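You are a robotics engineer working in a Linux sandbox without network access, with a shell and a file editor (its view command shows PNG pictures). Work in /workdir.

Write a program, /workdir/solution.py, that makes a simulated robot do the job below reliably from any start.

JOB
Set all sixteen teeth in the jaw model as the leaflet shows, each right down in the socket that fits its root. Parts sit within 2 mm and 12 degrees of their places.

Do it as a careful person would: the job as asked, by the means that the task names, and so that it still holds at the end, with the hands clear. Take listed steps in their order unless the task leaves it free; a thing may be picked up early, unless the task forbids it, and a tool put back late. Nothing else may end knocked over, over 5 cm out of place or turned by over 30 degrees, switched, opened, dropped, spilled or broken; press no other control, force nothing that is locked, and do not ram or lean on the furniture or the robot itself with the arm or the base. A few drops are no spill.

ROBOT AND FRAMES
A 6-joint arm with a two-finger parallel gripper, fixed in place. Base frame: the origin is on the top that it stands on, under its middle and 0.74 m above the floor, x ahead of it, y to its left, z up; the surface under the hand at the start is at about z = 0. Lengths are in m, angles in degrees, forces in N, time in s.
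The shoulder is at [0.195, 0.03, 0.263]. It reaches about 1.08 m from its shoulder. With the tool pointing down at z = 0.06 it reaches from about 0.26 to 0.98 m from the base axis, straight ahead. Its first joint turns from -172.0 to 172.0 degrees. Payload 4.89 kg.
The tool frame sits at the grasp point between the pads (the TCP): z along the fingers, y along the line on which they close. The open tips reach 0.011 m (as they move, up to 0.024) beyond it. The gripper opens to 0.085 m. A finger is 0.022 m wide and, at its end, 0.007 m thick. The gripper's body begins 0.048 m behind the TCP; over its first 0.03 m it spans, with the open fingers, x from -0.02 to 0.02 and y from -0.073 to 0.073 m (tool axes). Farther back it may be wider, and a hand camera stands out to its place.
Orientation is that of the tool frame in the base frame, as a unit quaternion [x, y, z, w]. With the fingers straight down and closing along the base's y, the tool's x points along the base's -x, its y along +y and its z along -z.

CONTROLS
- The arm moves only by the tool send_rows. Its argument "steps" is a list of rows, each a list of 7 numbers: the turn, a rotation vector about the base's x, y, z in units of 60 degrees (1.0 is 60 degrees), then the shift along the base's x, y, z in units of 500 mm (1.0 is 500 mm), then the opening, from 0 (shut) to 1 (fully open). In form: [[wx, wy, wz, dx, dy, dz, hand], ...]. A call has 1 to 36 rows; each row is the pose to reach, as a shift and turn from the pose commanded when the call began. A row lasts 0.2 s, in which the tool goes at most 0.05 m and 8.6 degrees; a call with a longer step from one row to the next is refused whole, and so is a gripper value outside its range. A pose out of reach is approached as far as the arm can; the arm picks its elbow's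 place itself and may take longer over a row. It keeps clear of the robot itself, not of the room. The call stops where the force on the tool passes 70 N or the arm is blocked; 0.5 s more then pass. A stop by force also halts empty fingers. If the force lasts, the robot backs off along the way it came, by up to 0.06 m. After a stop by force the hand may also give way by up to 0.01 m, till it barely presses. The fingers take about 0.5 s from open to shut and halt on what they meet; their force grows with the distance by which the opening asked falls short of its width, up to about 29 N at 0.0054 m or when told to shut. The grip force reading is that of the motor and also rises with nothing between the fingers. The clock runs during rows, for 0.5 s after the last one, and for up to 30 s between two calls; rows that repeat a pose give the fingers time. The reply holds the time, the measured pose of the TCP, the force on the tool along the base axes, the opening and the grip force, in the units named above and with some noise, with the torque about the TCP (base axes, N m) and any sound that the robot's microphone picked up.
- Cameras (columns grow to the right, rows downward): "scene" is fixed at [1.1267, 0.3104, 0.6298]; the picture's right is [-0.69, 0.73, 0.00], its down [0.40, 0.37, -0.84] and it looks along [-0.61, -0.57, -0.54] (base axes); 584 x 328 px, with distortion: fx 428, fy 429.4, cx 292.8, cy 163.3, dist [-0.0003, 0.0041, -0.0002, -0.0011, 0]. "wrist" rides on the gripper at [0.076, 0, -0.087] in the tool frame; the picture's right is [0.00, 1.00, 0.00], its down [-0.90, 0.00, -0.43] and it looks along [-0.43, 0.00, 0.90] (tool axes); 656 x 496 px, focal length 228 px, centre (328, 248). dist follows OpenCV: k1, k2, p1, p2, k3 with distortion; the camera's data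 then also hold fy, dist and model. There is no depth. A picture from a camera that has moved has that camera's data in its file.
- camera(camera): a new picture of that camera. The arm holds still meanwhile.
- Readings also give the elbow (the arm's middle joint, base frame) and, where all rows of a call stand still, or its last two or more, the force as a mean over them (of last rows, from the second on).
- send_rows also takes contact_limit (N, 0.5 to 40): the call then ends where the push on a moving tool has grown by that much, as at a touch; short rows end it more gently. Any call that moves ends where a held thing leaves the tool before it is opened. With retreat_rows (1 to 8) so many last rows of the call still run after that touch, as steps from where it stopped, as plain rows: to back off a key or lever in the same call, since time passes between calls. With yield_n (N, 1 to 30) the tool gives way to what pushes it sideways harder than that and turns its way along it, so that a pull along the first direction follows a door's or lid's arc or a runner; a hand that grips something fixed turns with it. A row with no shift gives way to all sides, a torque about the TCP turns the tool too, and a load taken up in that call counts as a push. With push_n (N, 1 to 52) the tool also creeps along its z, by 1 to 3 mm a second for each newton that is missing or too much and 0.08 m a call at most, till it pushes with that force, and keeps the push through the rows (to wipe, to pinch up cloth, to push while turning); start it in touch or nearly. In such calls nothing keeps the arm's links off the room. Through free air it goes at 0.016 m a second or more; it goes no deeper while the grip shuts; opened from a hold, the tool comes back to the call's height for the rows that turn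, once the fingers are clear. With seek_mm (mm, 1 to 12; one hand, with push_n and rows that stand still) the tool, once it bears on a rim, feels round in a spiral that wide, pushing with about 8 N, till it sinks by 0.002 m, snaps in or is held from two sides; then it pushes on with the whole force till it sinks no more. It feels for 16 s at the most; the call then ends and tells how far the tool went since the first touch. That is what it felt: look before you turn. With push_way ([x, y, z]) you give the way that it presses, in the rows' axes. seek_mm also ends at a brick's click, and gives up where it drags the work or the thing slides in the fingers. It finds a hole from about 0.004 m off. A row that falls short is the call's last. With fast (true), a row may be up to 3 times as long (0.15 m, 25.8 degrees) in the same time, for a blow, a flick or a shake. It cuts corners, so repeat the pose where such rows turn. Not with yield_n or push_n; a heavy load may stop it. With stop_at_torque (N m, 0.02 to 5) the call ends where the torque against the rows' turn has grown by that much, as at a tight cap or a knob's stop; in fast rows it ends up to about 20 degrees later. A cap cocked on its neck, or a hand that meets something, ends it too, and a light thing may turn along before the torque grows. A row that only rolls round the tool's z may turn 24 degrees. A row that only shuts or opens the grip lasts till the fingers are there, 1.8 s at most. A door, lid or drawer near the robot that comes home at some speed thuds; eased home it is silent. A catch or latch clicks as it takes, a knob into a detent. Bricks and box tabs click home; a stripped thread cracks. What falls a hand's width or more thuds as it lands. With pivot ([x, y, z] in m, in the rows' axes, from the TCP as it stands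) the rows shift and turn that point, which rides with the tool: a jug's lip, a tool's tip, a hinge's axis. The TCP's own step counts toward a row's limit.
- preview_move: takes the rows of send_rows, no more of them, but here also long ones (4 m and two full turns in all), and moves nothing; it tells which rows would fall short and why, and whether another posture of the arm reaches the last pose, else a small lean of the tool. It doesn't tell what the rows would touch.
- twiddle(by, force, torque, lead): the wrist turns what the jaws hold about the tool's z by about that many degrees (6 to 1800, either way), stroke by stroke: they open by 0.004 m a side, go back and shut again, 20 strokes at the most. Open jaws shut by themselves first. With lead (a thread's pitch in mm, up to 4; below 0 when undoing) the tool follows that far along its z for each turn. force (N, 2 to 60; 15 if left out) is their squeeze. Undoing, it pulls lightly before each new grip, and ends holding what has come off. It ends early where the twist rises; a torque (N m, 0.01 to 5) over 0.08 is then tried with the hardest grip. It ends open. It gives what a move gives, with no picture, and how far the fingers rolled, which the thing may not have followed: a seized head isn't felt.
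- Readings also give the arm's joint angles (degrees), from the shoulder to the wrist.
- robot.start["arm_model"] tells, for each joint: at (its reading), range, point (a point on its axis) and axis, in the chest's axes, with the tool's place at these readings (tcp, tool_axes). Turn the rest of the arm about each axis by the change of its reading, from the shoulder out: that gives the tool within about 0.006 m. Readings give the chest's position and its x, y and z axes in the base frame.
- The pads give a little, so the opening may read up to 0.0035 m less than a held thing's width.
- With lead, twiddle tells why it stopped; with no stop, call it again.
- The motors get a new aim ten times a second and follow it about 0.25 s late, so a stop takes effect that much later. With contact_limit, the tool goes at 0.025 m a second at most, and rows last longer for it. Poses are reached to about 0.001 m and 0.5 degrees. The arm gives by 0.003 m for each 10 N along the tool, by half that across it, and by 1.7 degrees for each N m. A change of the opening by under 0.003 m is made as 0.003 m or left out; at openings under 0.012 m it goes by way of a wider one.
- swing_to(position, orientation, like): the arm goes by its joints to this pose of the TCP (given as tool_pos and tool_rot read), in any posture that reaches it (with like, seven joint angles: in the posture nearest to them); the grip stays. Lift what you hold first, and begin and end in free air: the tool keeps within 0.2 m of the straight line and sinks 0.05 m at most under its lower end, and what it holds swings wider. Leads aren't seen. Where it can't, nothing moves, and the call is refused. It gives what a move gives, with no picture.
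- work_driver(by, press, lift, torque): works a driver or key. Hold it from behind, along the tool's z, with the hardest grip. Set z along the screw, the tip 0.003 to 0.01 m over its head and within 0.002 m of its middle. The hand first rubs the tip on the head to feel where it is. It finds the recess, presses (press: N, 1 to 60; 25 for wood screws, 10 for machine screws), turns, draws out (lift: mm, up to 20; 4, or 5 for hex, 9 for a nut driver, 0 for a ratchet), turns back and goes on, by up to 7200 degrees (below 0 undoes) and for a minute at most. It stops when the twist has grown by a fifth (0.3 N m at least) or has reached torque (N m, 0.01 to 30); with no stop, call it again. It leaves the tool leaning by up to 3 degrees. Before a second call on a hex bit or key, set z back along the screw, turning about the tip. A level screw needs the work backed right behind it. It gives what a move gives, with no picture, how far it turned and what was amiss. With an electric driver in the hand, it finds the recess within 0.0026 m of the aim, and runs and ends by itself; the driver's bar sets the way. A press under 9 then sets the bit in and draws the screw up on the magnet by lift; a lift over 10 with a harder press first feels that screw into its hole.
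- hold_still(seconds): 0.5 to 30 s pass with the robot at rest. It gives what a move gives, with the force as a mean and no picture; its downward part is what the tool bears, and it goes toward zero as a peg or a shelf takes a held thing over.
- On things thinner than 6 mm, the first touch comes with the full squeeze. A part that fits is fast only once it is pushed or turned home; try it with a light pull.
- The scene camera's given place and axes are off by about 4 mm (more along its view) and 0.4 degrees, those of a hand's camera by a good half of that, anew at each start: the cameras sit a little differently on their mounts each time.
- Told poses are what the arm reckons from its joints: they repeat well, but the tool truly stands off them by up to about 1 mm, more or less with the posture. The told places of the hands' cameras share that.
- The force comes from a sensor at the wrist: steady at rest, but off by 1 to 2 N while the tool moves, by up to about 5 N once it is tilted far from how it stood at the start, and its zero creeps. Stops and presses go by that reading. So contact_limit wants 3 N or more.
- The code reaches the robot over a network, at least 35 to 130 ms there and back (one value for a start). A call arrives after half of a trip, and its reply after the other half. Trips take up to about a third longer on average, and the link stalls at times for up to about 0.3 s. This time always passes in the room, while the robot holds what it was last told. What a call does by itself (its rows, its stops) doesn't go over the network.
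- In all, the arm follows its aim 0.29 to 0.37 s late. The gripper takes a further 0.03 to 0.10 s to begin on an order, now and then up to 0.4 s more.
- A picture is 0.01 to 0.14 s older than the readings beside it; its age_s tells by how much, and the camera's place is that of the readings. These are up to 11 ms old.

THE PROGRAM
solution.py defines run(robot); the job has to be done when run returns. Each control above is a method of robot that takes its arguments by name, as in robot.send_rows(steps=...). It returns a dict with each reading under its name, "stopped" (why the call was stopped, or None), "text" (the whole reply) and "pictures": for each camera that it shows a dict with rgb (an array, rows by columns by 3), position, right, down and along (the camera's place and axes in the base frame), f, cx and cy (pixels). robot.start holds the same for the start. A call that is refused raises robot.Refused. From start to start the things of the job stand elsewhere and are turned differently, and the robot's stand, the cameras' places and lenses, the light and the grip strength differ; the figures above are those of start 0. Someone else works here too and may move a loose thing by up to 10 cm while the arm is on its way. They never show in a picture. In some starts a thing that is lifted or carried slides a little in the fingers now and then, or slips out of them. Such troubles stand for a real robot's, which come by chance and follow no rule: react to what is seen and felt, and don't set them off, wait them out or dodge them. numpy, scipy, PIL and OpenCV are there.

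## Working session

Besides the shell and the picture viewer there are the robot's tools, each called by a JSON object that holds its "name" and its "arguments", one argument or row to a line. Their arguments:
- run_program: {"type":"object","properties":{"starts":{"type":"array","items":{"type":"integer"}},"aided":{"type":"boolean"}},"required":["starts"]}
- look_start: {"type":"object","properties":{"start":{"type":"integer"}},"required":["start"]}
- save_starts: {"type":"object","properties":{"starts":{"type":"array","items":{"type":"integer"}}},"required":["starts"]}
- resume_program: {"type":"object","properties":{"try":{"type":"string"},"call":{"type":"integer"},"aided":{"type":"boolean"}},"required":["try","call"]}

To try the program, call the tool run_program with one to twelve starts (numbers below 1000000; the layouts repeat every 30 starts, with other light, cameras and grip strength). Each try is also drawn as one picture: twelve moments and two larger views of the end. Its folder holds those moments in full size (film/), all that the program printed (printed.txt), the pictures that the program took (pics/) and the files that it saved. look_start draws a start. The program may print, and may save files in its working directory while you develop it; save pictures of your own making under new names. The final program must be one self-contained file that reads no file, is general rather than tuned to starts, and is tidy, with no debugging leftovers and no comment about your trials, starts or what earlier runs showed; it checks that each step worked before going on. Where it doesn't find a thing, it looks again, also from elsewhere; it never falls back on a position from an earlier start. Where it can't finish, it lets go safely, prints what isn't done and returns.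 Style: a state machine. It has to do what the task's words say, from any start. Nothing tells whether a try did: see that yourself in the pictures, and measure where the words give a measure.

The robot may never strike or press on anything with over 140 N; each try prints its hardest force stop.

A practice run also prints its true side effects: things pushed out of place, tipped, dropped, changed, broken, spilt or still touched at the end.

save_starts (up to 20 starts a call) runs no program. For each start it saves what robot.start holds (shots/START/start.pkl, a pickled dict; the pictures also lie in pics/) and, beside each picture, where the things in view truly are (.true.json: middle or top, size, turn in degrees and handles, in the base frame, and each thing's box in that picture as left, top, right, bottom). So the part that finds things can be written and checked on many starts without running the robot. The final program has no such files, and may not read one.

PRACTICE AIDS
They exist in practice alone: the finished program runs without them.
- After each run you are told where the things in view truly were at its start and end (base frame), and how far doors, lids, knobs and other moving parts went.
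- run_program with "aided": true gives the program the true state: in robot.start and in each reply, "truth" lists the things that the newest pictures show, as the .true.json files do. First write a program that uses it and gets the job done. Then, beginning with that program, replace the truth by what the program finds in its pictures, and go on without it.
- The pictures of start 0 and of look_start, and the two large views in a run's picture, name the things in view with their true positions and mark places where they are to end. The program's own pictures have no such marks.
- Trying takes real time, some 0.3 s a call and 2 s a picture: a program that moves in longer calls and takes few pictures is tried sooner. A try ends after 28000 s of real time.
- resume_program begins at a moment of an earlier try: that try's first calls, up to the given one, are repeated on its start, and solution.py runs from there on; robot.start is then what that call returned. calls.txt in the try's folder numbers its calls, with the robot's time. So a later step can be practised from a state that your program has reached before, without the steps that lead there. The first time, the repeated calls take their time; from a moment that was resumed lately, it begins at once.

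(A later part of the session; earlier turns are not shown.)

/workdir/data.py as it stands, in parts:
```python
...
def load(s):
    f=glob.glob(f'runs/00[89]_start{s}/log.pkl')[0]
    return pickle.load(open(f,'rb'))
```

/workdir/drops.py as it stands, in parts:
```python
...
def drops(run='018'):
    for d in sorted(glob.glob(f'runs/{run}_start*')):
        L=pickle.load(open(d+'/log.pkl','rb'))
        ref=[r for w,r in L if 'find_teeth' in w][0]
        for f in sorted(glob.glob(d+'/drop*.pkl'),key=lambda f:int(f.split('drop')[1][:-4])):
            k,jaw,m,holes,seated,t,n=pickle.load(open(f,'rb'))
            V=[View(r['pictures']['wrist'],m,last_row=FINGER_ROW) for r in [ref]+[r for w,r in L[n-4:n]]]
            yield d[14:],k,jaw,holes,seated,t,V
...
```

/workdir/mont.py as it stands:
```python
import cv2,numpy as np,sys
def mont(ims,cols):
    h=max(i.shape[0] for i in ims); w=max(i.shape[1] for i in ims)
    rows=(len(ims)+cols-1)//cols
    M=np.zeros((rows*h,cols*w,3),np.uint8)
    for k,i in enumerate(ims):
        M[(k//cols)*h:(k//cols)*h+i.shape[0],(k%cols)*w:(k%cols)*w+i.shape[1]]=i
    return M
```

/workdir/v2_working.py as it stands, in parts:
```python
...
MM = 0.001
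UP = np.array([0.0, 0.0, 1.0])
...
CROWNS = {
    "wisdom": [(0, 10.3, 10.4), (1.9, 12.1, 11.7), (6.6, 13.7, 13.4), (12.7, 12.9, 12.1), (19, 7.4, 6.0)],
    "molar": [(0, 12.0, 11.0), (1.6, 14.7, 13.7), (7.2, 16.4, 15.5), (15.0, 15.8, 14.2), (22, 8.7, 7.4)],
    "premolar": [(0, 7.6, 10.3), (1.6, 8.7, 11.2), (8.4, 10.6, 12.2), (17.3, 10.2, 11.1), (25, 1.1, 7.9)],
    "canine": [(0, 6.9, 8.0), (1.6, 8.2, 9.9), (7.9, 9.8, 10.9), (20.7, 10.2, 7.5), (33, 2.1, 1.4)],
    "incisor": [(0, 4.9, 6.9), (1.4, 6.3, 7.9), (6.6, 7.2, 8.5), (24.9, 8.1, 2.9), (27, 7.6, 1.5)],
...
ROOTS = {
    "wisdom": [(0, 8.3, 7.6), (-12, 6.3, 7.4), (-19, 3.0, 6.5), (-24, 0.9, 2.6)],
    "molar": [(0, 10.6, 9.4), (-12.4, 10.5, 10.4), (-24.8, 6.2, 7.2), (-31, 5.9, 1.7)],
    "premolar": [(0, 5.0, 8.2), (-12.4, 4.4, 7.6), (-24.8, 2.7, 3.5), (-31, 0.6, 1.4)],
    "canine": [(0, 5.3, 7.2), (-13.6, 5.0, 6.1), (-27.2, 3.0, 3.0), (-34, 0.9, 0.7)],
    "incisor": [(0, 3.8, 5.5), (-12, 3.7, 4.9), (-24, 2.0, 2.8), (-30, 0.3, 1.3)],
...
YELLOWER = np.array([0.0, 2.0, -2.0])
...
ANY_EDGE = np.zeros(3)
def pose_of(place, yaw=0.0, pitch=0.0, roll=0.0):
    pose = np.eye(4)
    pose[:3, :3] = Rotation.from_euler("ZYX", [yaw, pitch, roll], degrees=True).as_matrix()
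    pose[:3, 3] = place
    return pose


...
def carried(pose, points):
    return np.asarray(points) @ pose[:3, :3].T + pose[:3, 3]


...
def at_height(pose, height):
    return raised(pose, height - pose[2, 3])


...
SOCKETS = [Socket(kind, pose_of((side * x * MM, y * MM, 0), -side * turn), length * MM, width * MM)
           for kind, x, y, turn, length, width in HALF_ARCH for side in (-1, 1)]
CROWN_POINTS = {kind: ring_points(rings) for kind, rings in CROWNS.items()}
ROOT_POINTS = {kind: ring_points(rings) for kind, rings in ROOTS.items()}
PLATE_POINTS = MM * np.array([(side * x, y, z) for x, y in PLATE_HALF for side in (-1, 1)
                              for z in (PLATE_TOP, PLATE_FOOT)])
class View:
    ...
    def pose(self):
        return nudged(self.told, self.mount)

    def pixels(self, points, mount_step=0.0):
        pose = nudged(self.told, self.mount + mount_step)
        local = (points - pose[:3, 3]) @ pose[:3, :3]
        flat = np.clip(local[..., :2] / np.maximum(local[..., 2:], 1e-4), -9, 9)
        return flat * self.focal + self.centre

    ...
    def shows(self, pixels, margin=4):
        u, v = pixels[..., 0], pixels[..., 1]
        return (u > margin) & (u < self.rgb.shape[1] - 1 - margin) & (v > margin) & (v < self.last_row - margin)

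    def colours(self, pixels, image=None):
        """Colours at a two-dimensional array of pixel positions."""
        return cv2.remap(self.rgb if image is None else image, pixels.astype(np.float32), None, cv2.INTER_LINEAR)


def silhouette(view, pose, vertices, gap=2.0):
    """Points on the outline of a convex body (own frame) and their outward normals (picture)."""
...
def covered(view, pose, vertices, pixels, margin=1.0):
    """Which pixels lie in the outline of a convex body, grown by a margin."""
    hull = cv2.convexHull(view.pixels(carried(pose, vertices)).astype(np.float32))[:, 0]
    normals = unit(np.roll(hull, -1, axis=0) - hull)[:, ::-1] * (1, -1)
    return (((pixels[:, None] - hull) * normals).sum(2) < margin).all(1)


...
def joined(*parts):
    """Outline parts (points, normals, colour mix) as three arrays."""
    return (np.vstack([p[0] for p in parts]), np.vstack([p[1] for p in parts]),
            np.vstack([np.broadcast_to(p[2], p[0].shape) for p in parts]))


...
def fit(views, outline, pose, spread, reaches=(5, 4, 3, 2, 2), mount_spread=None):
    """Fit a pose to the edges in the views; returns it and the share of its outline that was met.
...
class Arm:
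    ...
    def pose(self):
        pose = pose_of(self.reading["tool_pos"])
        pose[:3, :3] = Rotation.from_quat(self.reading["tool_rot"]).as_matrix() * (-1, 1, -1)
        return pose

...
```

```bash
cd /workdir && cat shim.py dropdata.py drops.py dbg.py t11.py
```

```text
import pickle as _pk, sys as _sys, traceback as _tb
_run = run
class _Log:
    def __init__(s, r): s.r = r; s.start = r.start; s.Refused = r.Refused; s.log = []; s.last = r.start; s.calls = []
    def _who(s):
        f = _sys._getframe(2); n = []
        while f and len(n) < 6: n.append(f.f_code.co_name); f = f.f_back
        return n
    def send_rows(s, **k):
        k = _meddle(s, k, s._who())
        s.last = s.r.send_rows(**k); s.calls.append((s._who(), k, dict(s.last))); return s.last
    def camera(s, **k):
        c = s.r.camera(**k); r = dict(s.last); r.update(c); s.log.append((s._who(), r)); return c
    def __getattr__(s, n): return getattr(s.r, n)
def _meddle(s, k, who): return k
def run(robot):
    L = _Log(robot)
    try: _run(L)
    finally:
        _pk.dump(L.log, open('log.pkl', 'wb')); _pk.dump(L.calls, open('calls.pkl', 'wb'))
def DBG(*a):
    with open('dbg.txt', 'a') as f:
        print(*[np.round(x, 2) if isinstance(x, (float, np.floating, np.ndarray)) else x for x in a], file=f)

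import random
_DROP = {0, 3, 5, 6, 9, 10, 13, 15}
_JOB = []
def _meddle(s, k, who):
    job = _JOB[0]
    if 'carry' in who and job.index in _DROP and job.arm.holding:
        rnd = random.Random(job.index * 1000 + int(abs(s.start['tool_pos'][0]) * 1e4))
        rows = k['steps']; n = rnd.randrange(0, len(rows) - 1)
        w = job.arm.width / .085
        k = dict(steps=rows[:n + 1] + [rows[n + 1][:6] + [w + .2]] * 3 + [rows[n + 1][:6] + [0]] * 3)
        _DROP.discard(job.index)
    return k
_init = Job.__init__
def _i(self, r): _init(self, r); _JOB.append(self)
Job.__init__ = _i
def search(self):
    at = self.arm.pose[:3, 3]
    self.arm.opening = FULL_OPENING
    old = getattr(self, 'old', [])
    self.travel(self.over0); self.look()
    T = [t for t in self.robot.log[-1][1]['truth'] if t['name'] == self.kind + ' tooth']
    known = [h.pose[:3, 3] for h in self.holes if h.full] + [(self.jaw @ SOCKETS[k].frame)[:3, 3] for k in self.seated] + old
    T = [t for t in T if min(np.linalg.norm((np.array(t['centre']) - p)[:2]) for p in known) > .006]
    self.setbacks[self.index] = PATIENCE
    if not T: print(self.index, 'unseen'); return self.choose
    t = T[0]; self.old = old + [np.array(t['centre'])]
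    print(self.index, self.kind[:3], (at * 1000).round(), t['centre'], t['yaw'], t['tilt'])
    x, y = t['centre'][:2]; y = max(y, -.40)
    for yaw, dx in ((-90, 0), (-45, .03), (-135, .03)):
        self.look_from(pose_of((x, y, .15), yaw) @ pose_of((dx, 0, 0)))
    _pk.dump((self.index, self.jaw, self.mount, [(h.kind, h.pose, h.full) for h in self.holes], set(self.seated), t, len(self.robot.log)), open(f'drop{self.index}.pkl', 'wb'))
    return self.choose
Job.search = search
_ft = Job.find_teeth
def find_teeth(self):
    self.over0 = at_height(self.jaw @ pose_of((0, 0, 0), -90), HIGH); return _ft(self)
Job.find_teeth = find_teeth
import pickle,glob,numpy as np,cv2,importlib,sys
exec(open('vis.py').read())
from mont import mont
np.set_printoptions(suppress=True,precision=2,linewidth=200)
def drops(run='018'):
    for d in sorted(glob.glob(f'runs/{run}_start*')):
        L=pickle.load(open(d+'/log.pkl','rb'))
        ref=[r for w,r in L if 'find_teeth' in w][0]
        for f in sorted(glob.glob(d+'/drop*.pkl'),key=lambda f:int(f.split('drop')[1][:-4])):
            k,jaw,m,holes,seated,t,n=pickle.load(open(f,'rb'))
            V=[View(r['pictures']['wrist'],m,last_row=FINGER_ROW) for r in [ref]+[r for w,r in L[n-4:n]]]
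            yield d[14:],k,jaw,holes,seated,t,V
if __name__=='__main__':
    ims=[]
    for s,k,jaw,holes,seated,t,V in drops():
        if t['tilt']<5: continue
        v=V[2]; u,w=v.pixels(np.array(t['centre'])).astype(int)
        im=cv2.copyMakeBorder(v.rgb.astype('u1')[...,::-1],70,70,70,70,0)[w:w+140,u:u+140]
        im=cv2.resize(im,None,fx=2,fy=2,interpolation=cv2.INTER_CUBIC); cv2.putText(im,f'{s} {k}',(4,16),0,.6,(255,0,0),2); ims.append(im)
    cv2.imwrite('v/a.png',mont(ims,7))
import sys,glob,re,numpy as np
for d in sorted(glob.glob(f'runs/{sys.argv[1]}_start*')):
    try: L=[l.split(None,1) for l in open(d+'/dbg.txt')]
    except Exception: print(d,'no dbg'); continue
    g=lambda n:[[float(x) for x in re.findall(r'-?\d+\.?\d*(?:e-?\d+)?',l[1])] for l in L if l[0]==n]
    f=lambda a:' '.join(f'{x:.1f}' for x in a); c=lambda a:' '.join(f'{100*x:.0f}' for x in a)
    print(d,'sight',g('sight'),'jaw',g('jaw'),'tooth',min(t[0] for t in g('tooth')),len(g('tooth')),'pick',min(t[1] for t in g('pick')),np.abs(np.array(g('pick'))[:,2:]).max())
    if len(sys.argv)>2:
        print('  aim',c(t[0] for t in g('aim')),'| max',np.abs(np.array(g('aim'))[:,1:]).max()); print('  held',c(t[0] for t in g('held')),'|',f(t[1] for t in g('held')))
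        print('  grip',f(t[0] for t in g('grip'))); print('  lower',f(t[2] for t in g('lower'))); print('  press',[(l[1][:3],t[2],t[5]) for l,t in zip([l for l in L if l[0]=='press'],g('press'))])
        print('  insp',c(t[1] for t in g('inspect')),'|',f(t[2] for t in g('inspect')))
from drops import *
s,k,jaw,holes,seated,t,V=next(drops())
B=pose_of((.617,-.3,0)); ims=[]
L=pickle.load(open('runs/018_start2/log.pkl','rb')); W=[View(r['pictures']['wrist'],V[0].mount) for w,r in L if 'find_teeth' in w]
def box(x0,x1,y,z0,z1): return np.array([(a,b,c) for a in (x0,x1) for b in (-y,y) for c in (z0,z1)])
for v in (W[0],W[1],W[3]):
    im=cv2.resize(v.rgb.astype('u1')[...,::-1],None,fx=2,fy=2,interpolation=cv2.INTER_CUBIC)
    for P in [box(.171,.319,.132,.009,.045),box(-.319,-.171,.132,.009,.045),box(.338,.35,.14,0,.025),box(-.35,-.338,.14,0,.025)]:
        for q in v.pixels(carried(B,P)): cv2.circle(im,tuple(((q+.5)*2).astype(int).tolist()),2,(255,0,0),-1)
    ims.append(im[:620,170:1130])
cv2.imwrite('v/a.png',mont(ims,2))
```

```bash
cd /workdir && python drops.py && python - <<'E'
from drops import *
for s,k,jaw,holes,seated,t,V in drops():
    print(s,k,t)
E
cat mont.py; nproc
```

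```text
2 0 {'name': 'wisdom tooth', 'centre': [0.465, -0.29, 0.019], 'size': [0.028, 0.027, 0.043], 'yaw': 42.0, 'tilt': 69, 'foot_top_z': [-0.002, 0.039]}
2 3 {'name': 'molar tooth', 'centre': [0.77, -0.305, 0.02], 'size': [0.033, 0.031, 0.053], 'yaw': -164.0, 'tilt': 71, 'foot_top_z': [-0.003, 0.043]}
2 5 {'name': 'molar tooth', 'centre': [0.773, -0.227, 0.02], 'size': [0.033, 0.031, 0.053], 'yaw': -176.0, 'tilt': 71, 'foot_top_z': [-0.003, 0.043]}
2 6 {'name': 'premolar tooth', 'centre': [0.41, -0.202, 0.042], 'size': [0.021, 0.024, 0.056], 'yaw': 179.0, 'tilt': 0, 'foot_top_z': [0.014, 0.07]}
2 9 {'name': 'premolar tooth', 'centre': [0.672, -0.252, 0.062], 'size': [0.021, 0.024, 0.056], 'yaw': 121.0, 'tilt': 0, 'foot_top_z': [0.034, 0.09]}
2 10 {'name': 'canine tooth', 'centre': [0.454, -0.198, 0.022], 'size': [0.021, 0.022, 0.067], 'yaw': -17.0, 'tilt': 107, 'foot_top_z': [0.0, 0.043]}
2 13 {'name': 'incisor tooth', 'centre': [0.673, -0.068, 0.006], 'size': [0.016, 0.017, 0.057], 'yaw': -47.0, 'tilt': 83, 'foot_top_z': [-0.006, 0.018]}
2 15 {'name': 'incisor tooth', 'centre': [0.626, -0.215, 0.064], 'size': [0.016, 0.017, 0.057], 'yaw': 169.0, 'tilt': 0, 'foot_top_z': [0.035, 0.092]}
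2066 0 {'name': 'wisdom tooth', 'centre': [0.46, -0.364, 0.019], 'size': [0.028, 0.027, 0.043], 'yaw': 165.0, 'tilt': 70, 'foot_top_z': [-0.001, 0.039]}
2066 3 {'name': 'molar tooth', 'centre': [0.698, -0.335, 0.061], 'size': [0.033, 0.031, 0.053], 'yaw': 101.0, 'tilt': 0, 'foot_top_z': [0.034, 0.087]}
2066 5 {'name': 'molar tooth', 'centre': [0.69, -0.301, 0.061], 'size': [0.033, 0.031, 0.053], 'yaw': 105.0, 'tilt': 0, 'foot_top_z': [0.034, 0.087]}
2066 6 {'name': 'premolar tooth', 'centre': [0.488, -0.273, 0.017], 'size': [0.021, 0.024, 0.056], 'yaw': 92.0, 'tilt': 77, 'foot_top_z': [0.0, 0.034]}
2066 9 {'name': 'premolar tooth', 'centre': [0.672, -0.252, 0.062], 'size': [0.021, 0.024, 0.056], 'yaw': 119.0, 'tilt': 0, 'foot_top_z': [0.034, 0.09]}
2066 10 {'name': 'canine tooth', 'centre': [0.334, -0.332, 0.045], 'size': [0.021, 0.022, 0.067], 'yaw': -180.0, 'tilt': 0, 'foot_top_z': [0.011, 0.078]}
2066 13 {'name': 'incisor tooth', 'centre': [0.643, -0.222, 0.064], 'size': [0.016, 0.017, 0.057], 'yaw': 150.0, 'tilt': 0, 'foot_top_z': [0.035, 0.092]}
2066 15 {'name': 'incisor tooth', 'centre': [0.846, -0.375, 0.051], 'size': [0.016, 0.017, 0.057], 'yaw': -164.0, 'tilt': 83, 'foot_top_z': [0.039, 0.063]}
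28 0 {'name': 'wisdom tooth', 'centre': [0.439, -0.471, 0.01], 'size': [0.028, 0.027, 0.043], 'yaw': -149.0, 'tilt': 70, 'foot_top_z': [-0.01, 0.03]}
28 3 {'name': 'molar tooth', 'centre': [0.766, -0.361, 0.022], 'size': [0.033, 0.031, 0.053], 'yaw': 138.0, 'tilt': 76, 'foot_top_z': [-0.002, 0.046]}
28 5 {'name': 'molar tooth', 'centre': [0.9, -0.201, 0.041], 'size': [0.033, 0.031, 0.053], 'yaw': -179.0, 'tilt': 0, 'foot_top_z': [0.014, 0.067]}
28 6 {'name': 'premolar tooth', 'centre': [0.513, -0.242, 0.036], 'size': [0.021, 0.024, 0.056], 'yaw': -168.0, 'tilt': 73, 'foot_top_z': [0.017, 0.055]}
28 9 {'name': 'premolar tooth', 'centre': [0.845, -0.259, 0.053], 'size': [0.021, 0.024, 0.056], 'yaw': -176.0, 'tilt': 77, 'foot_top_z': [0.036, 0.07]}
28 10 {'name': 'canine tooth', 'centre': [0.334, -0.332, 0.045], 'size': [0.021, 0.022, 0.067], 'yaw': -179.0, 'tilt': 0, 'foot_top_z': [0.011, 0.078]}
28 13 {'name': 'incisor tooth', 'centre': [0.643, -0.222, 0.064], 'size': [0.016, 0.017, 0.057], 'yaw': 149.0, 'tilt': 0, 'foot_top_z': [0.035, 0.092]}
28 15 {'name': 'incisor tooth', 'centre': [0.637, -0.313, 0.035], 'size': [0.016, 0.017, 0.057], 'yaw': 64.0, 'tilt': 83, 'foot_top_z': [0.023, 0.047]}
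import cv2,numpy as np,sys
def mont(ims,cols):
    h=max(i.shape[0] for i in ims); w=max(i.shape[1] for i in ims)
    rows=(len(ims)+cols-1)//cols
    M=np.zeros((rows*h,cols*w,3),np.uint8)
    for k,i in enumerate(ims):
        M[(k//cols)*h:(k//cols)*h+i.shape[0],(k%cols)*w:(k%cols)*w+i.shape[1]]=i
    return M
2
```

View /workdir/v/a.png

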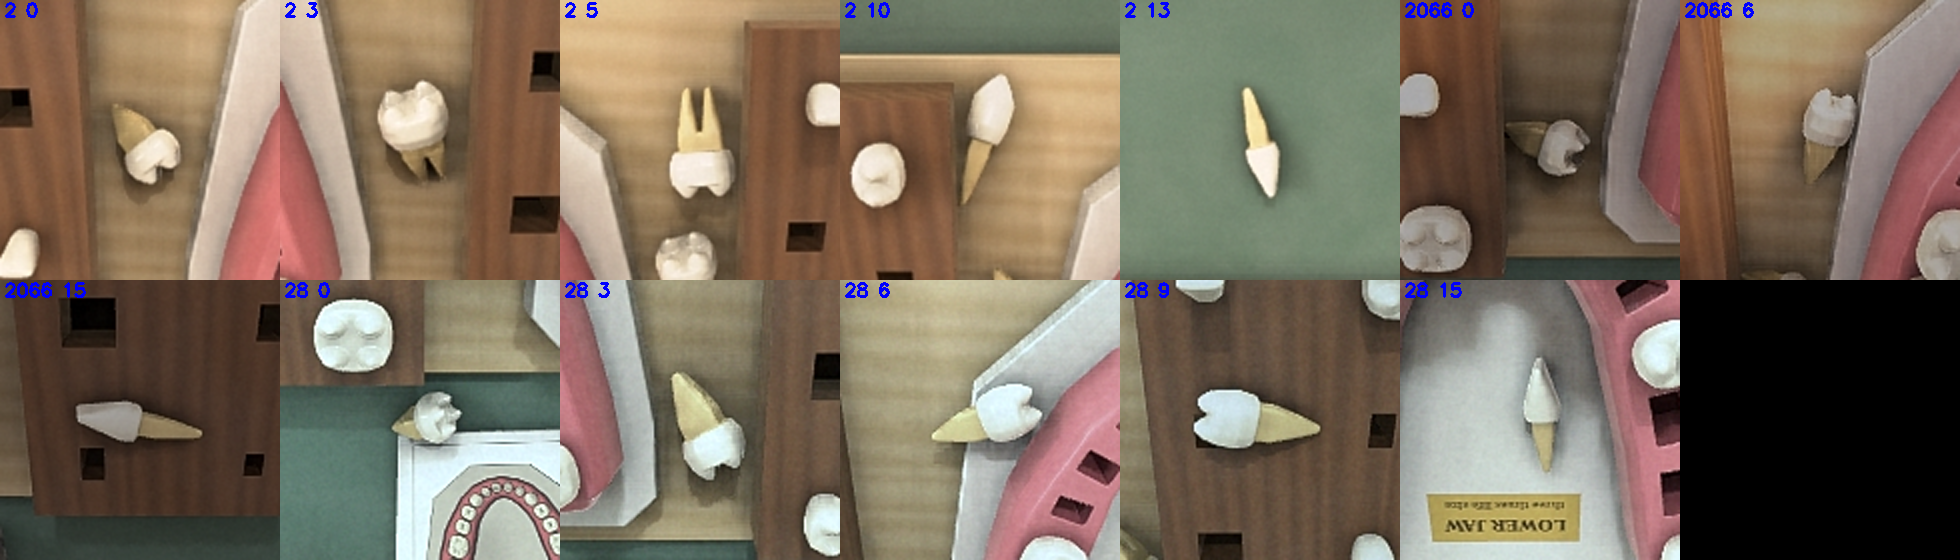

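View /workdir/start0/pics/000_scene.png

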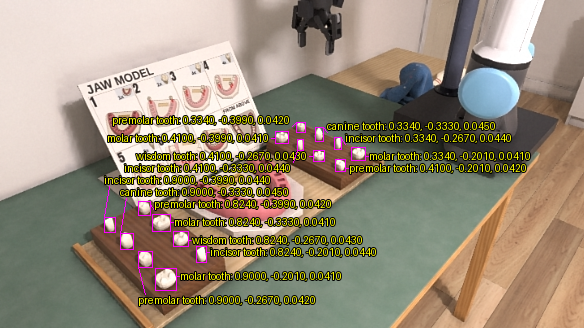

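```bash
cd /workdir && cat > t12.py <<'E'
from drops import *
ims=[]
for n,(s,k,jaw,holes,seated,t,V) in enumerate(drops()):
    a,b=V[0].rgb,V[1].rgb
    d=np.log(cv2.GaussianBlur(b,(0,0),1.2)+25)-np.log(cv2.GaussianBlur(a,(0,0),1.2)+25)
    d-=np.median(d[:268],axis=(0,1))
    if n==0: print(V[0].pose-V[1].pose)
    if (s,k) in [('2',0),('2',13),('2066',6),('2066',15),('28',0),('28',15)]:
        im=np.clip(128+300*d,0,255).astype('u1')[...,::-1].copy()
        u,w=V[1].pixels(np.array(t['centre'])).astype(int); cv2.circle(im,(int(u),int(w)),22,(0,0,255),1)
        ims.append(im[:330])
cv2.imwrite('v/a.png',mont(ims,3))
E
python t12.py; python - <<'E'
import pickle
s=pickle.load(open('/workdir/shots/48/start.pkl','rb'))
print(s['arm_model'])
E
```

```text
[[ 0.  0.  0.  0.]
 [ 0.  0. -0.  0.]
 [-0.  0.  0. -0.]
 [ 0.  0.  0.  0.]]
{'at': [-83.97, -3.51, 0.0, 109.61, 106.11, 90.04, -83.98], 'range': [[-170.0, 170.0], [-95.0, 112.0], [0.0, 0.0], [2.0, 164.0], [-66.0, 273.0], [-170.0, 170.0], [-175.0, 175.0]], 'point': [[0.06, 0.0, 0.0], [0.1972, 0.0145, 0.0], [0.1972, 0.0145, 0.0], [0.0642, 0.0266, 0.4242], [0.1038, -0.3479, 0.3155], [0.2301, -0.3346, 0.3155], [0.2405, -0.4341, 0.2155]], 'axis': [[0.0, 0.0, 1.0], [0.9945, 0.105, 0.0], [0.0, 0.0, 0.0], [0.9945, 0.105, 0.0], [-0.9945, -0.105, 0.0], [-0.105, 0.9945, 0.0], [-0.0007, -0.0001, -1.0]], 'slides': [False, False, False, False, False, False, False], 'tcp': [0.2404, -0.4341, 0.0734], 'tool_axes': [[-1.0, -0.0001, 0.0007], [-0.0001, 1.0, -0.0001], [-0.0007, -0.0001, -1.0]]}
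```

View /workdir/v/a.png

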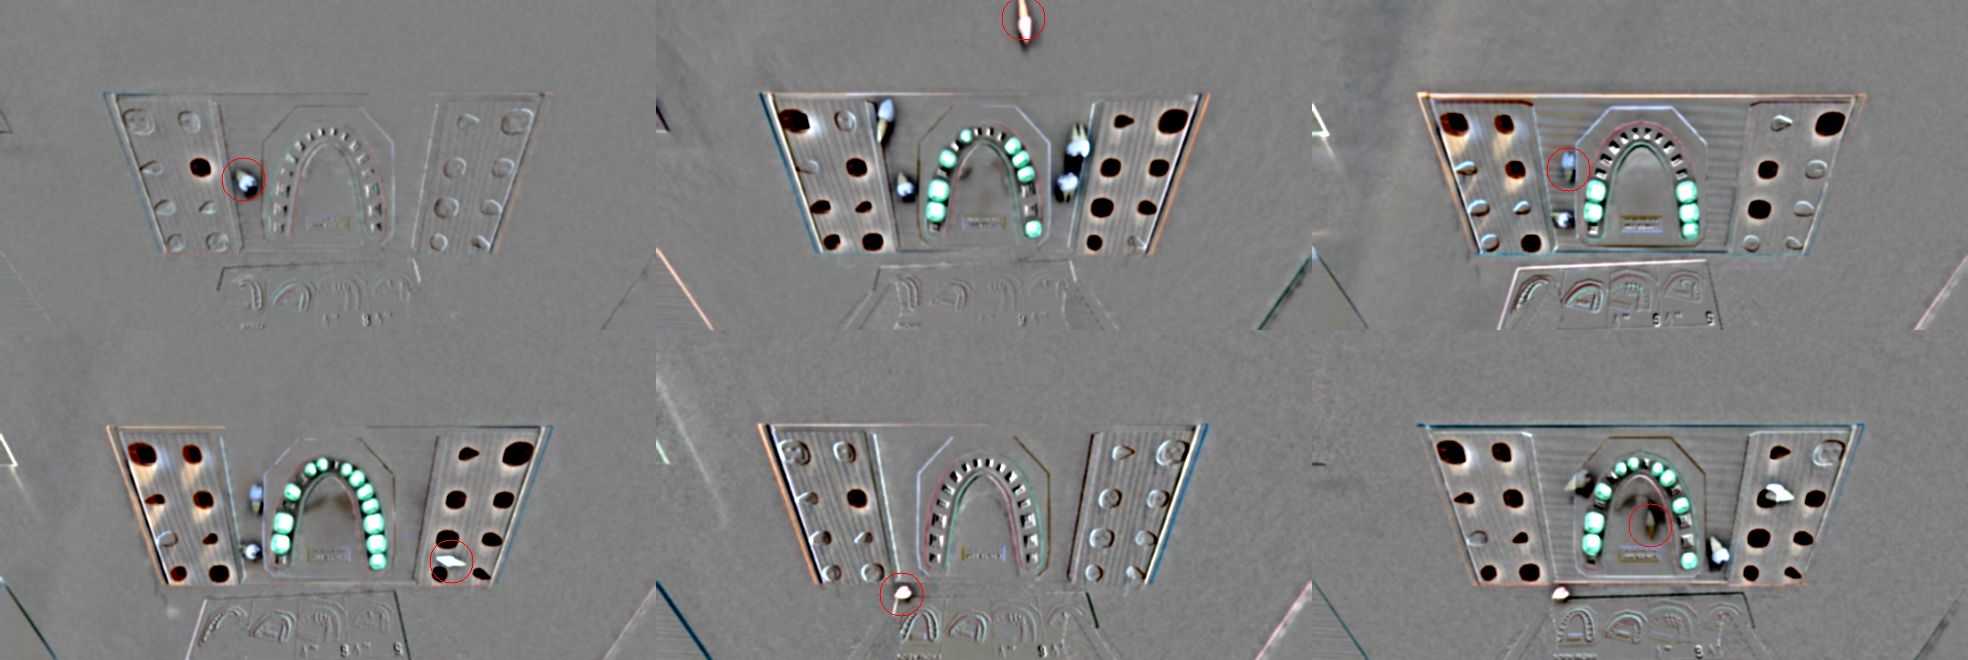

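```bash
cd /workdir && cat > rec.py <<'E'


def filled(shape, outlines):
    """An image of convex outlines (corners, value), the later over the earlier."""
    image = np.zeros(shape, np.float32)
    for corners, value in outlines:
        cv2.fillConvexPoly(image, cv2.convexHull(np.round(corners).astype(np.int32)), float(value))
    return image


def changes(before, after, expected):
    """Pixels where two views from one place differ, strongest first, outside the expected bodies."""
    old, new = (np.log(cv2.GaussianBlur(view.rgb, (0, 0), 0.8) + 25) for view in (before, after))
    new -= np.median(new - old, axis=(0, 1))
    slack = np.ones((3, 3), np.uint8)
    change = np.abs(new - np.clip(new, cv2.erode(old, slack), cv2.dilate(old, slack))).max(2)
    known = cv2.dilate(filled(change.shape, [(after.pixels(body), 1) for body in expected]), slack, iterations=2)
    change = cv2.GaussianBlur(np.minimum(change, 0.3) * (1 - known), (0, 0), 5)
    peaks = np.argwhere((change == cv2.dilate(change, slack, iterations=12)) & (change > 0.02))
    return sorted(peaks[:, ::-1], key=lambda peak: -change[peak[1], peak[0]])


def relief(solids, middle):
    """A grid of points on the tops of convex solids, and on the table between them."""
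    steps = np.arange(-0.6, 0.6, 2 * MM)
    tops = sorted((((solid - middle)[:, :2] - steps[0]) / (2 * MM), solid[:, 2].max()) for solid in solids) if 0 else \
        sorted([(((solid - middle)[:, :2] - steps[0]) / (2 * MM), solid[:, 2].max()) for solid in solids], key=lambda top: top[1])
    heights = filled((len(steps),) * 2, tops)
    return np.dstack([*np.meshgrid(steps + middle[0], steps + middle[1]), heights]).reshape(-1, 3)


def block(pose, half_x, half_y):
    return carried(pose, [(x, y, 0) for x in (-half_x, half_x) for y in (-half_y, half_y)])


def lying_outline(kind):
    """The outline of a whole tooth on any ground, and the colour step at its neck."""
    def outline(view, pose):
        root, root_normals = silhouette(view, pose, ROOT_POINTS[kind])
        crown, crown_normals = silhouette(view, pose, CROWN_POINTS[kind])
        bare = ~covered(view, pose, CROWN_POINTS[kind], view.pixels(carried(pose, root)), 1.5)
        neck = covered(view, pose, ROOT_POINTS[kind], view.pixels(carried(pose, crown)), -1.0)
        return joined((root[bare], root_normals[bare], ANY_EDGE), (crown[neck], crown_normals[neck], -YELLOWER),
                      (crown[~neck], crown_normals[~neck], ANY_EDGE))
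    return outline
E
cat > t13.py <<'E'
from drops import *
exec(open('rec.py').read())
import time
def solids(jaw,holes,seated):
    middle=pose_of(np.mean([p[:3,3] for _,p,_ in holes],0),0)
    S=[block(at_height(middle,.009),.35,.135),carried(jaw,PLATE_POINTS)]
    S+=[block(jaw@s.frame,.02,.02) for s in SOCKETS]+[block(p,.036,.030) for _,p,_ in holes]
    S+=[carried(p,CROWN_POINTS[k]) for k,p,f in holes if f]+[carried(jaw@SOCKETS[k].frame,CROWN_POINTS[SOCKETS[k].kind]) for k in seated]
    return S
out=[]
for n,(s,k,jaw,holes,seated,t,V) in enumerate(drops()):
    exp=[carried(p,CROWN_POINTS[kk]) for kk,p,f in holes if not f]+[carried(jaw@SOCKETS[j].frame,CROWN_POINTS[SOCKETS[j].kind]) for j in seated]
    C=changes(V[0],V[1],exp)
    G=relief(solids(jaw,holes,seated),jaw[:3,3])+.010*UP
    px=V[1].pixels(G); P=[]
    for c in C:
        near=G[np.linalg.norm(px-c,axis=1)<1.5]
        if len(near): P.append(near[near[:,2].argmax()])
    d=[np.linalg.norm((p-t['centre'])[:2]) for p in P]
    j=int(np.argmin(d)) if d else -1
    print(s,k,t['tilt'],len(C),len(P),j,(P[j]-t['centre'])*1000 if d else '')
    out.append(P[j] if d else None)
pickle.dump(out,open('cands.pkl','wb'))
E
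python t13.py
```

```text
2 0 69 3 2 0 [  5.56 -13.51  -0.  ]
2 3 71 47 29 0 [-5.37 13.7  -1.  ]
2 5 71 54 41 0 [  5.77 -10.31  -1.  ]
2 6 0 53 44 6 [-47.23  -7.31  12.17]
2 9 0 35 24 3 [-1.46  0.47 12.17]
2 10 107 25 24 3 [ 2.54 12.47 -3.  ]
2 13 83 43 37 2 [  1.34 -11.43   4.  ]
2 15 0 29 28 6 [ 0.33 -2.4  10.17]
2066 0 70 7 7 0 [11.06 -4.19 -0.  ]
2066 3 0 58 42 0 [-1.07  2.69 14.02]
2066 5 0 33 28 0 [-0.94 -1.21 14.02]
2066 6 77 60 48 4 [-0.94 12.79  2.  ]
2066 9 0 25 23 4 [-3.02  1.9  13.02]
2066 10 0 48 39 11 [-31.02 -46.1   10.02]
2066 13 0 75 59 9 [-2.1   1.66 11.02]
2066 15 83 34 31 4 [-7.11  0.55  4.02]
28 0 70 57 39 0 [5.88 5.23 0.  ]
28 3 76 67 49 0 [  4.95 -17.02  -3.  ]
28 5 0 49582 33976 33965 [-35.03   5.15  14.  ]
28 6 73 74 49 1 [13.97 -9.85  2.3 ]
28 9 77 66 49 3 [ 5.85 -0.97  2.  ]
28 10 0 68 49 7 [-7.15 64.03 37.  ]
28 13 0 45 34 4 [-2.03  0.08 11.  ]
28 15 83 41 34 1 [ 9.72 23.5   3.3 ]
```

```bash
cd /workdir && cat > t14.py <<'E'
from drops import *
ims=[]
for n,(s,k,jaw,holes,seated,t,V) in enumerate(drops()):
    print(s,k,(V[0].pose-V[1].pose)[:3,3]*1000, np.degrees(np.linalg.norm(Rotation.from_matrix(V[0].pose[:3,:3].T@V[1].pose[:3,:3]).as_rotvec())).round(2))
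    if (s,k) in [('28',5)]:
        ims+=[v.rgb.astype('u1')[...,::-1] for v in V[:2]]
cv2.imwrite('v/a.png',mont(ims,2))
E
python t14.py
```

```text
2 0 [ 0.9  0.5 -0.5] 0.15
2 3 [-0.28 -0.19  0.2 ] 0.36
2 5 [-0.28  0.99  0.02] 0.47
2 6 [-0.19  0.29 -0.38] 0.53
2 9 [0.09 1.2  0.2 ] 0.23
2 10 [ 0.2   0.1  -0.49] 0.13
2 13 [-0.29  0.5   0.11] 0.32
2 15 [-0.09  0.6  -0.5 ] 0.16
2066 0 [-1.2  1.   0.6] 0.19
2066 3 [-0.71  1.6   0.61] 0.41
2066 5 [-0.    0.41  1.  ] 0.23
2066 6 [0.6  0.61 1.8 ] 0.45
2066 9 [-0.6  0.7  0.4] 0.21
2066 10 [0.29 0.7  0.31] 0.4
2066 13 [0.69 1.1  1.01] 0.55
2066 15 [-0.2  1.3  0.6] 0.23
28 0 [0.09 0.6  0.4 ] 0.35
28 3 [-0.9   0.29  0.51] 0.52
28 5 [-206.22  -21.58   17.89] 91.12
28 6 [-0.01  0.6   0.7 ] 0.43
28 9 [-0.22  0.09  0.5 ] 0.58
28 10 [-0.31  0.69  0.1 ] 0.51
28 13 [-0.11 -0.3   1.  ] 0.37
28 15 [-1.3   0.69 -0.49] 0.36
```

View /workdir/v/a.png

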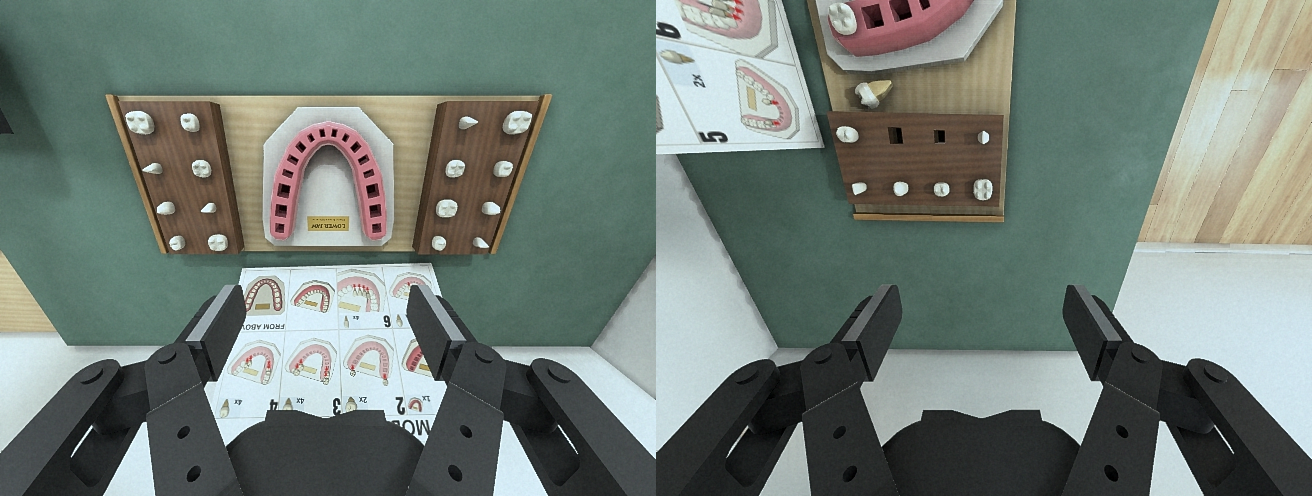

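```bash
cd /workdir && cat > rec.py <<'E'


def filled(shape, outlines):
    """An image of convex outlines (corners, value), the later over the earlier."""
    image = np.zeros(shape, np.float32)
    for corners, value in outlines:
        cv2.fillConvexPoly(image, cv2.convexHull(np.round(corners).astype(np.int32)), float(value))
    return image


def block(pose, half_x, half_y):
    return carried(pose, [(x, y, 0) for x in (-half_x, half_x) for y in (-half_y, half_y)])


def relief(solids, middle):
    """A grid of points on the tops of convex solids and on the table between them."""
    cell, half = 2 * MM, 0.5
    steps = np.arange(-half, half, cell)
    tops = [((solid[:, :2] - middle[:2] + half) / cell, solid[:, 2].max()) for solid in solids]
    heights = filled((len(steps),) * 2, sorted(tops, key=lambda top: top[1]))
    return np.dstack([*np.meshgrid(steps + middle[0], steps + middle[1]), heights])


def changes(before, after, places, expected, count):
    """Where on a grid of places two views from one spot differ most, outside the expected bodies."""
    old, new = (np.log(view.colours(view.pixels(places), cv2.blur(view.rgb, (3, 3))) + 25) for view in (before, after))
    pixels, slack = after.pixels(places), np.ones((3, 3), np.uint8)
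    known = cv2.dilate(filled(after.rgb.shape[:2], [(after.pixels(body), 1) for body in expected]), slack, iterations=2)
    free = after.shows(pixels) & (after.colours(pixels, known) == 0)
    new -= np.median((new - old)[free], axis=0)
    change = np.abs(new - np.clip(new, cv2.erode(old, slack), cv2.dilate(old, slack))).max(2)
    change = cv2.GaussianBlur(np.minimum(change, 0.3) * free, (0, 0), 5)
    for _ in range(count):
        place = places.reshape(-1, 3)[change.argmax()]
        DBGC.append(change.max())
        change[np.linalg.norm((places - place)[..., :2], axis=2) < 0.04] = 0
        yield place
DBGC=[]

def lying_outline(kind):
    """The outline of a whole tooth on any ground, and the colour step at its neck."""
    def outline(view, pose):
        root, root_normals = silhouette(view, pose, ROOT_POINTS[kind])
        crown, crown_normals = silhouette(view, pose, CROWN_POINTS[kind])
        bare = ~covered(view, pose, CROWN_POINTS[kind], view.pixels(carried(pose, root)), 1.5)
        neck = covered(view, pose, ROOT_POINTS[kind], view.pixels(carried(pose, crown)), -1.0)
        return joined((root[bare], root_normals[bare], ANY_EDGE), (crown[neck], crown_normals[neck], -YELLOWER),
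                      (crown[~neck], crown_normals[~neck], ANY_EDGE))
    return outline
E
python - <<'E'
import re
s=open('/workdir/t13.py').read()
a=s.index("    C=changes"); b=s.index("    d=[np")
s=s[:a]+"    G=relief(solids(jaw,holes,seated),jaw[:3,3])+.010*UP\n    DBGC.clear(); P=C=list(changes(V[0],V[1],G,exp,10))\n"+s[b:]
s=s.replace("print(s,k,t['tilt'],len(C),len(P),j,(P[j]-t['centre'])*1000 if d else '')","print(s,k,t['tilt'],j,(P[j]-t['centre'])*1000,(np.array(DBGC)*100).round())")
open('/workdir/t13.py','w').write(s)
E
python t13.py
```

```text
2 0 69 0 [  7.56 -11.51  -0.  ] [24.  7.  5.  3.  2.  2.  1.  1.  1.  1.]
2 3 71 0 [-5.37 11.7  -1.  ] [25. 25. 13.  7.  7.  6.  5.  5.  5.  5.]
2 5 71 3 [-0.23  1.69 -1.  ] [26. 25. 25. 21. 11.  9.  8.  7.  7.  6.]
2 6 0 5 [-47.23  -7.31  12.17] [26. 25. 25. 17. 14. 11.  7.  7.  7.  6.]
2 9 0 4 [-1.46  2.47 12.17] [26. 24. 24. 23. 16. 12.  7.  7.  7.  6.]
2 10 107 4 [ 6.54  8.47 -3.  ] [27. 25. 24. 23. 20. 15. 11. 11.  8.  7.]
2 13 83 3 [  1.34 -11.43   4.  ] [27. 25. 25. 22. 21. 20. 12. 12. 11.  8.]
2 15 0 7 [ 44.33 -36.4   10.17] [27. 25. 24. 22. 22. 20. 17. 12. 11. 11.]
2066 0 70 0 [13.06 -2.19 -0.  ] [24. 11.  5.  4.  3.  3.  3.  2.  2.  2.]
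2066 3 0 0 [-1.07  4.69 14.02] [23. 23. 12.  8.  6.  6.  4.  4.  3.  3.]
2066 5 0 0 [-0.94 -1.21 14.02] [25. 24. 18. 12. 12.  9.  8.  7.  7.  5.]
2066 6 77 3 [ 1.06 12.79  2.  ] [24. 23. 19. 16. 11. 10. 10.  8.  8.  7.]
2066 9 0 3 [-1.02  1.9  13.02] [24. 23. 16. 16. 12. 11. 11. 11.  9.  8.]
2066 10 0 4 [64.98 41.9  10.02] [24. 23. 16. 16. 12. 11. 11. 11.  9.  8.]
2066 13 0 6 [-2.1   1.66 11.02] [24. 23. 16. 13. 13. 11. 11. 11. 10. 10.]
2066 15 83 3 [-1.11 -1.45  4.02] [24. 23. 17. 15. 13. 13. 12. 11. 11. 11.]
28 0 70 0 [ 7.88 13.23  0.  ] [21.  5.  4.  3.  2.  2.  1.  1.  1.  1.]
28 3 76 0 [  2.95 -15.02  -3.  ] [26. 17. 15.  6.  6.  6.  5.  5.  4.  4.]
28 5 0 8 [  0.97 195.15 -31.  ] [30. 30. 30. 30. 30. 30. 30. 30. 30. 30.]
28 6 73 1 [19.97 -5.85  2.3 ] [25. 21. 21. 14.  9.  9.  8.  7.  6.  6.]
28 9 77 3 [5.85 1.03 2.  ] [26. 21. 18. 17. 15.  9.  8.  6.  6.  6.]
28 10 0 5 [ 30.85 126.03  10.  ] [26. 21. 18. 16. 15.  9.  8.  8.  7.  6.]
28 13 0 6 [-2.03  0.08 11.  ] [26. 22. 20. 16. 14. 11.  9.  8.  8.  8.]
28 15 83 5 [ -4.28 -18.5    3.3 ] [26. 23. 21. 19. 17. 15. 14. 13.  9.  9.]
```

```bash
cd /workdir && cat >> rec.py <<'E'


def find_lying(views, kind, place):
    """The best fit of a lying tooth near a place: its pose and the share of its outline met."""
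    outline = lying_outline(kind)
    seeds = [pose_of(place, heading, 78) @ pose_of((0, 0, along * MM), roll)
             for heading in range(0, 360, 30) for roll in (0, 90) for along in (-10, 8)]
    fits = [fit(views, outline, seed, (8, 8, 8, 20, 20, 0), (12, 9, 6, 4)) for seed in seeds]
    fits = [fit(views, outline, pose, (3, 3, 3, 8, 8, 12), (5, 4, 3, 2, 2))
            for pose, _ in sorted(fits, key=lambda match: -match[1])[:8]]
    global ALL; ALL=fits
    return max(fits, key=lambda match: match[1])
E
cat > t15.py <<'E'
from drops import *
exec(open('rec.py').read())
import time
C=pickle.load(open('cands.pkl','rb')); ims=[]
def draw(v,kind,pose,c,z=3,h=50):
    u,w=v.pixels(c).astype(int)
    im=cv2.copyMakeBorder(v.rgb.astype('u1')[...,::-1],h,h,h,h,0)[w:w+2*h,u:u+2*h]
    im=cv2.resize(im,None,fx=z,fy=z,interpolation=cv2.INTER_CUBIC)
    P,N,M=lying_outline(kind)(v,pose)
    for q in v.pixels(carried(pose,P)): cv2.circle(im,tuple(((q+.5-(u-h,w-h))*z).astype(int).tolist()),1,(255,0,0),-1)
    return im
for n,(s,k,jaw,holes,seated,t,V) in enumerate(drops()):
    if t['tilt']<5: continue
    kind=SOCKETS[k].kind; t0=time.time()
    pose,met=find_lying(V[2:],kind,C[n])
    mid=(CROWNS[kind][-1][0]+ROOTS[kind][-1][0])/2*MM
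    print(s,k,kind,round(met,2),(carried(pose,(0,0,mid))-t['centre'])*1000,'tilt',t['tilt'],np.degrees(np.arccos(pose[2,2])).round(),'x,y up',pose[2,:2],[round(m,2) for p,m in ALL],round(time.time()-t0,1))
    ims.append(draw(V[2],kind,pose,np.array(t['centre']),3,45))
cv2.imwrite('v/a.png',mont(ims,7))
E
python t15.py | sed 's/np.float64//g'
```

```text
2 0 wisdom 0.85 [-0.49  1.23 -1.2 ] tilt 69 71.0 x,y up [0.19 0.92] [(0.83), (0.85), (0.77), (0.74), (0.76), (0.62), (0.59), (0.62)] 0.6
2 3 molar 0.66 [-0.86  0.68 -0.47] tilt 71 69.0 x,y up [-0.02  0.93] [(0.66), (0.65), (0.64), (0.62), (0.54), (0.44), (0.49), (0.42)] 0.7
2 5 molar 0.76 [-0.23  0.56  1.5 ] tilt 71 71.0 x,y up [-0.    0.94] [(0.7), (0.7), (0.76), (0.76), (0.75), (0.7), (0.71), (0.75)] 0.7
2 10 canine 0.87 [-0.33  0.22 -1.82] tilt 107 109.0 x,y up [-0.16  0.93] [(0.85), (0.87), (0.85), (0.67), (0.51), (0.56), (0.57), (0.56)] 0.7
2 13 incisor 0.98 [-0.78  0.09 -0.2 ] tilt 83 82.0 x,y up [-0.99  0.04] [(0.98), (0.98), (0.98), (0.98), (0.97), (0.66), (0.64), (0.57)] 0.6
2066 0 wisdom 0.83 [-0.66  0.31 -1.11] tilt 70 73.0 x,y up [0.06 0.95] [(0.83), (0.82), (0.76), (0.76), (0.83), (0.62), (0.49), (0.83)] 0.6
2066 6 premolar 0.83 [ 0.34 -0.19 -0.85] tilt 77 75.0 x,y up [-0.97 -0.02] [(0.83), (0.46), (0.49), (0.48), (0.45), (0.47), (0.46), (0.43)] 0.6
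2066 15 incisor 1.0 [-0.11 -0.98  0.43] tilt 83 82.0 x,y up [-0.99  0.08] [(1.0), (1.0), (1.0), (1.0), (1.0), (1.0), (0.65), (0.67)] 0.6
28 0 wisdom 0.87 [-0.05  0.52  0.87] tilt 70 68.0 x,y up [-0.93  0.03] [(0.86), (0.87), (0.81), (0.8), (0.6), (0.74), (0.63), (0.64)] 0.6
28 3 molar 0.71 [-0.02 -0.85 -0.74] tilt 76 72.0 x,y up [-0.95  0.05] [(0.71), (0.71), (0.64), (0.63), (0.45), (0.48), (0.47), (0.41)] 0.6
28 6 premolar 0.88 [-0.27 -0.04 -0.49] tilt 73 72.0 x,y up [-0.95 -0.07] [(0.88), (0.47), (0.46), (0.86), (0.46), (0.41), (0.48), (0.4)] 0.6
28 9 premolar 0.95 [-0.33 -0.08  0.25] tilt 77 77.0 x,y up [-0.97  0.11] [(0.95), (0.95), (0.95), (0.41), (0.36), (0.93), (0.92), (0.37)] 0.7
28 15 incisor 0.82 [ 0.1   0.18 -0.04] tilt 83 82.0 x,y up [-0.99 -0.04] [(0.82), (0.53), (0.42), (0.43), (0.37), (0.33), (0.35), (0.29)] 0.6
```

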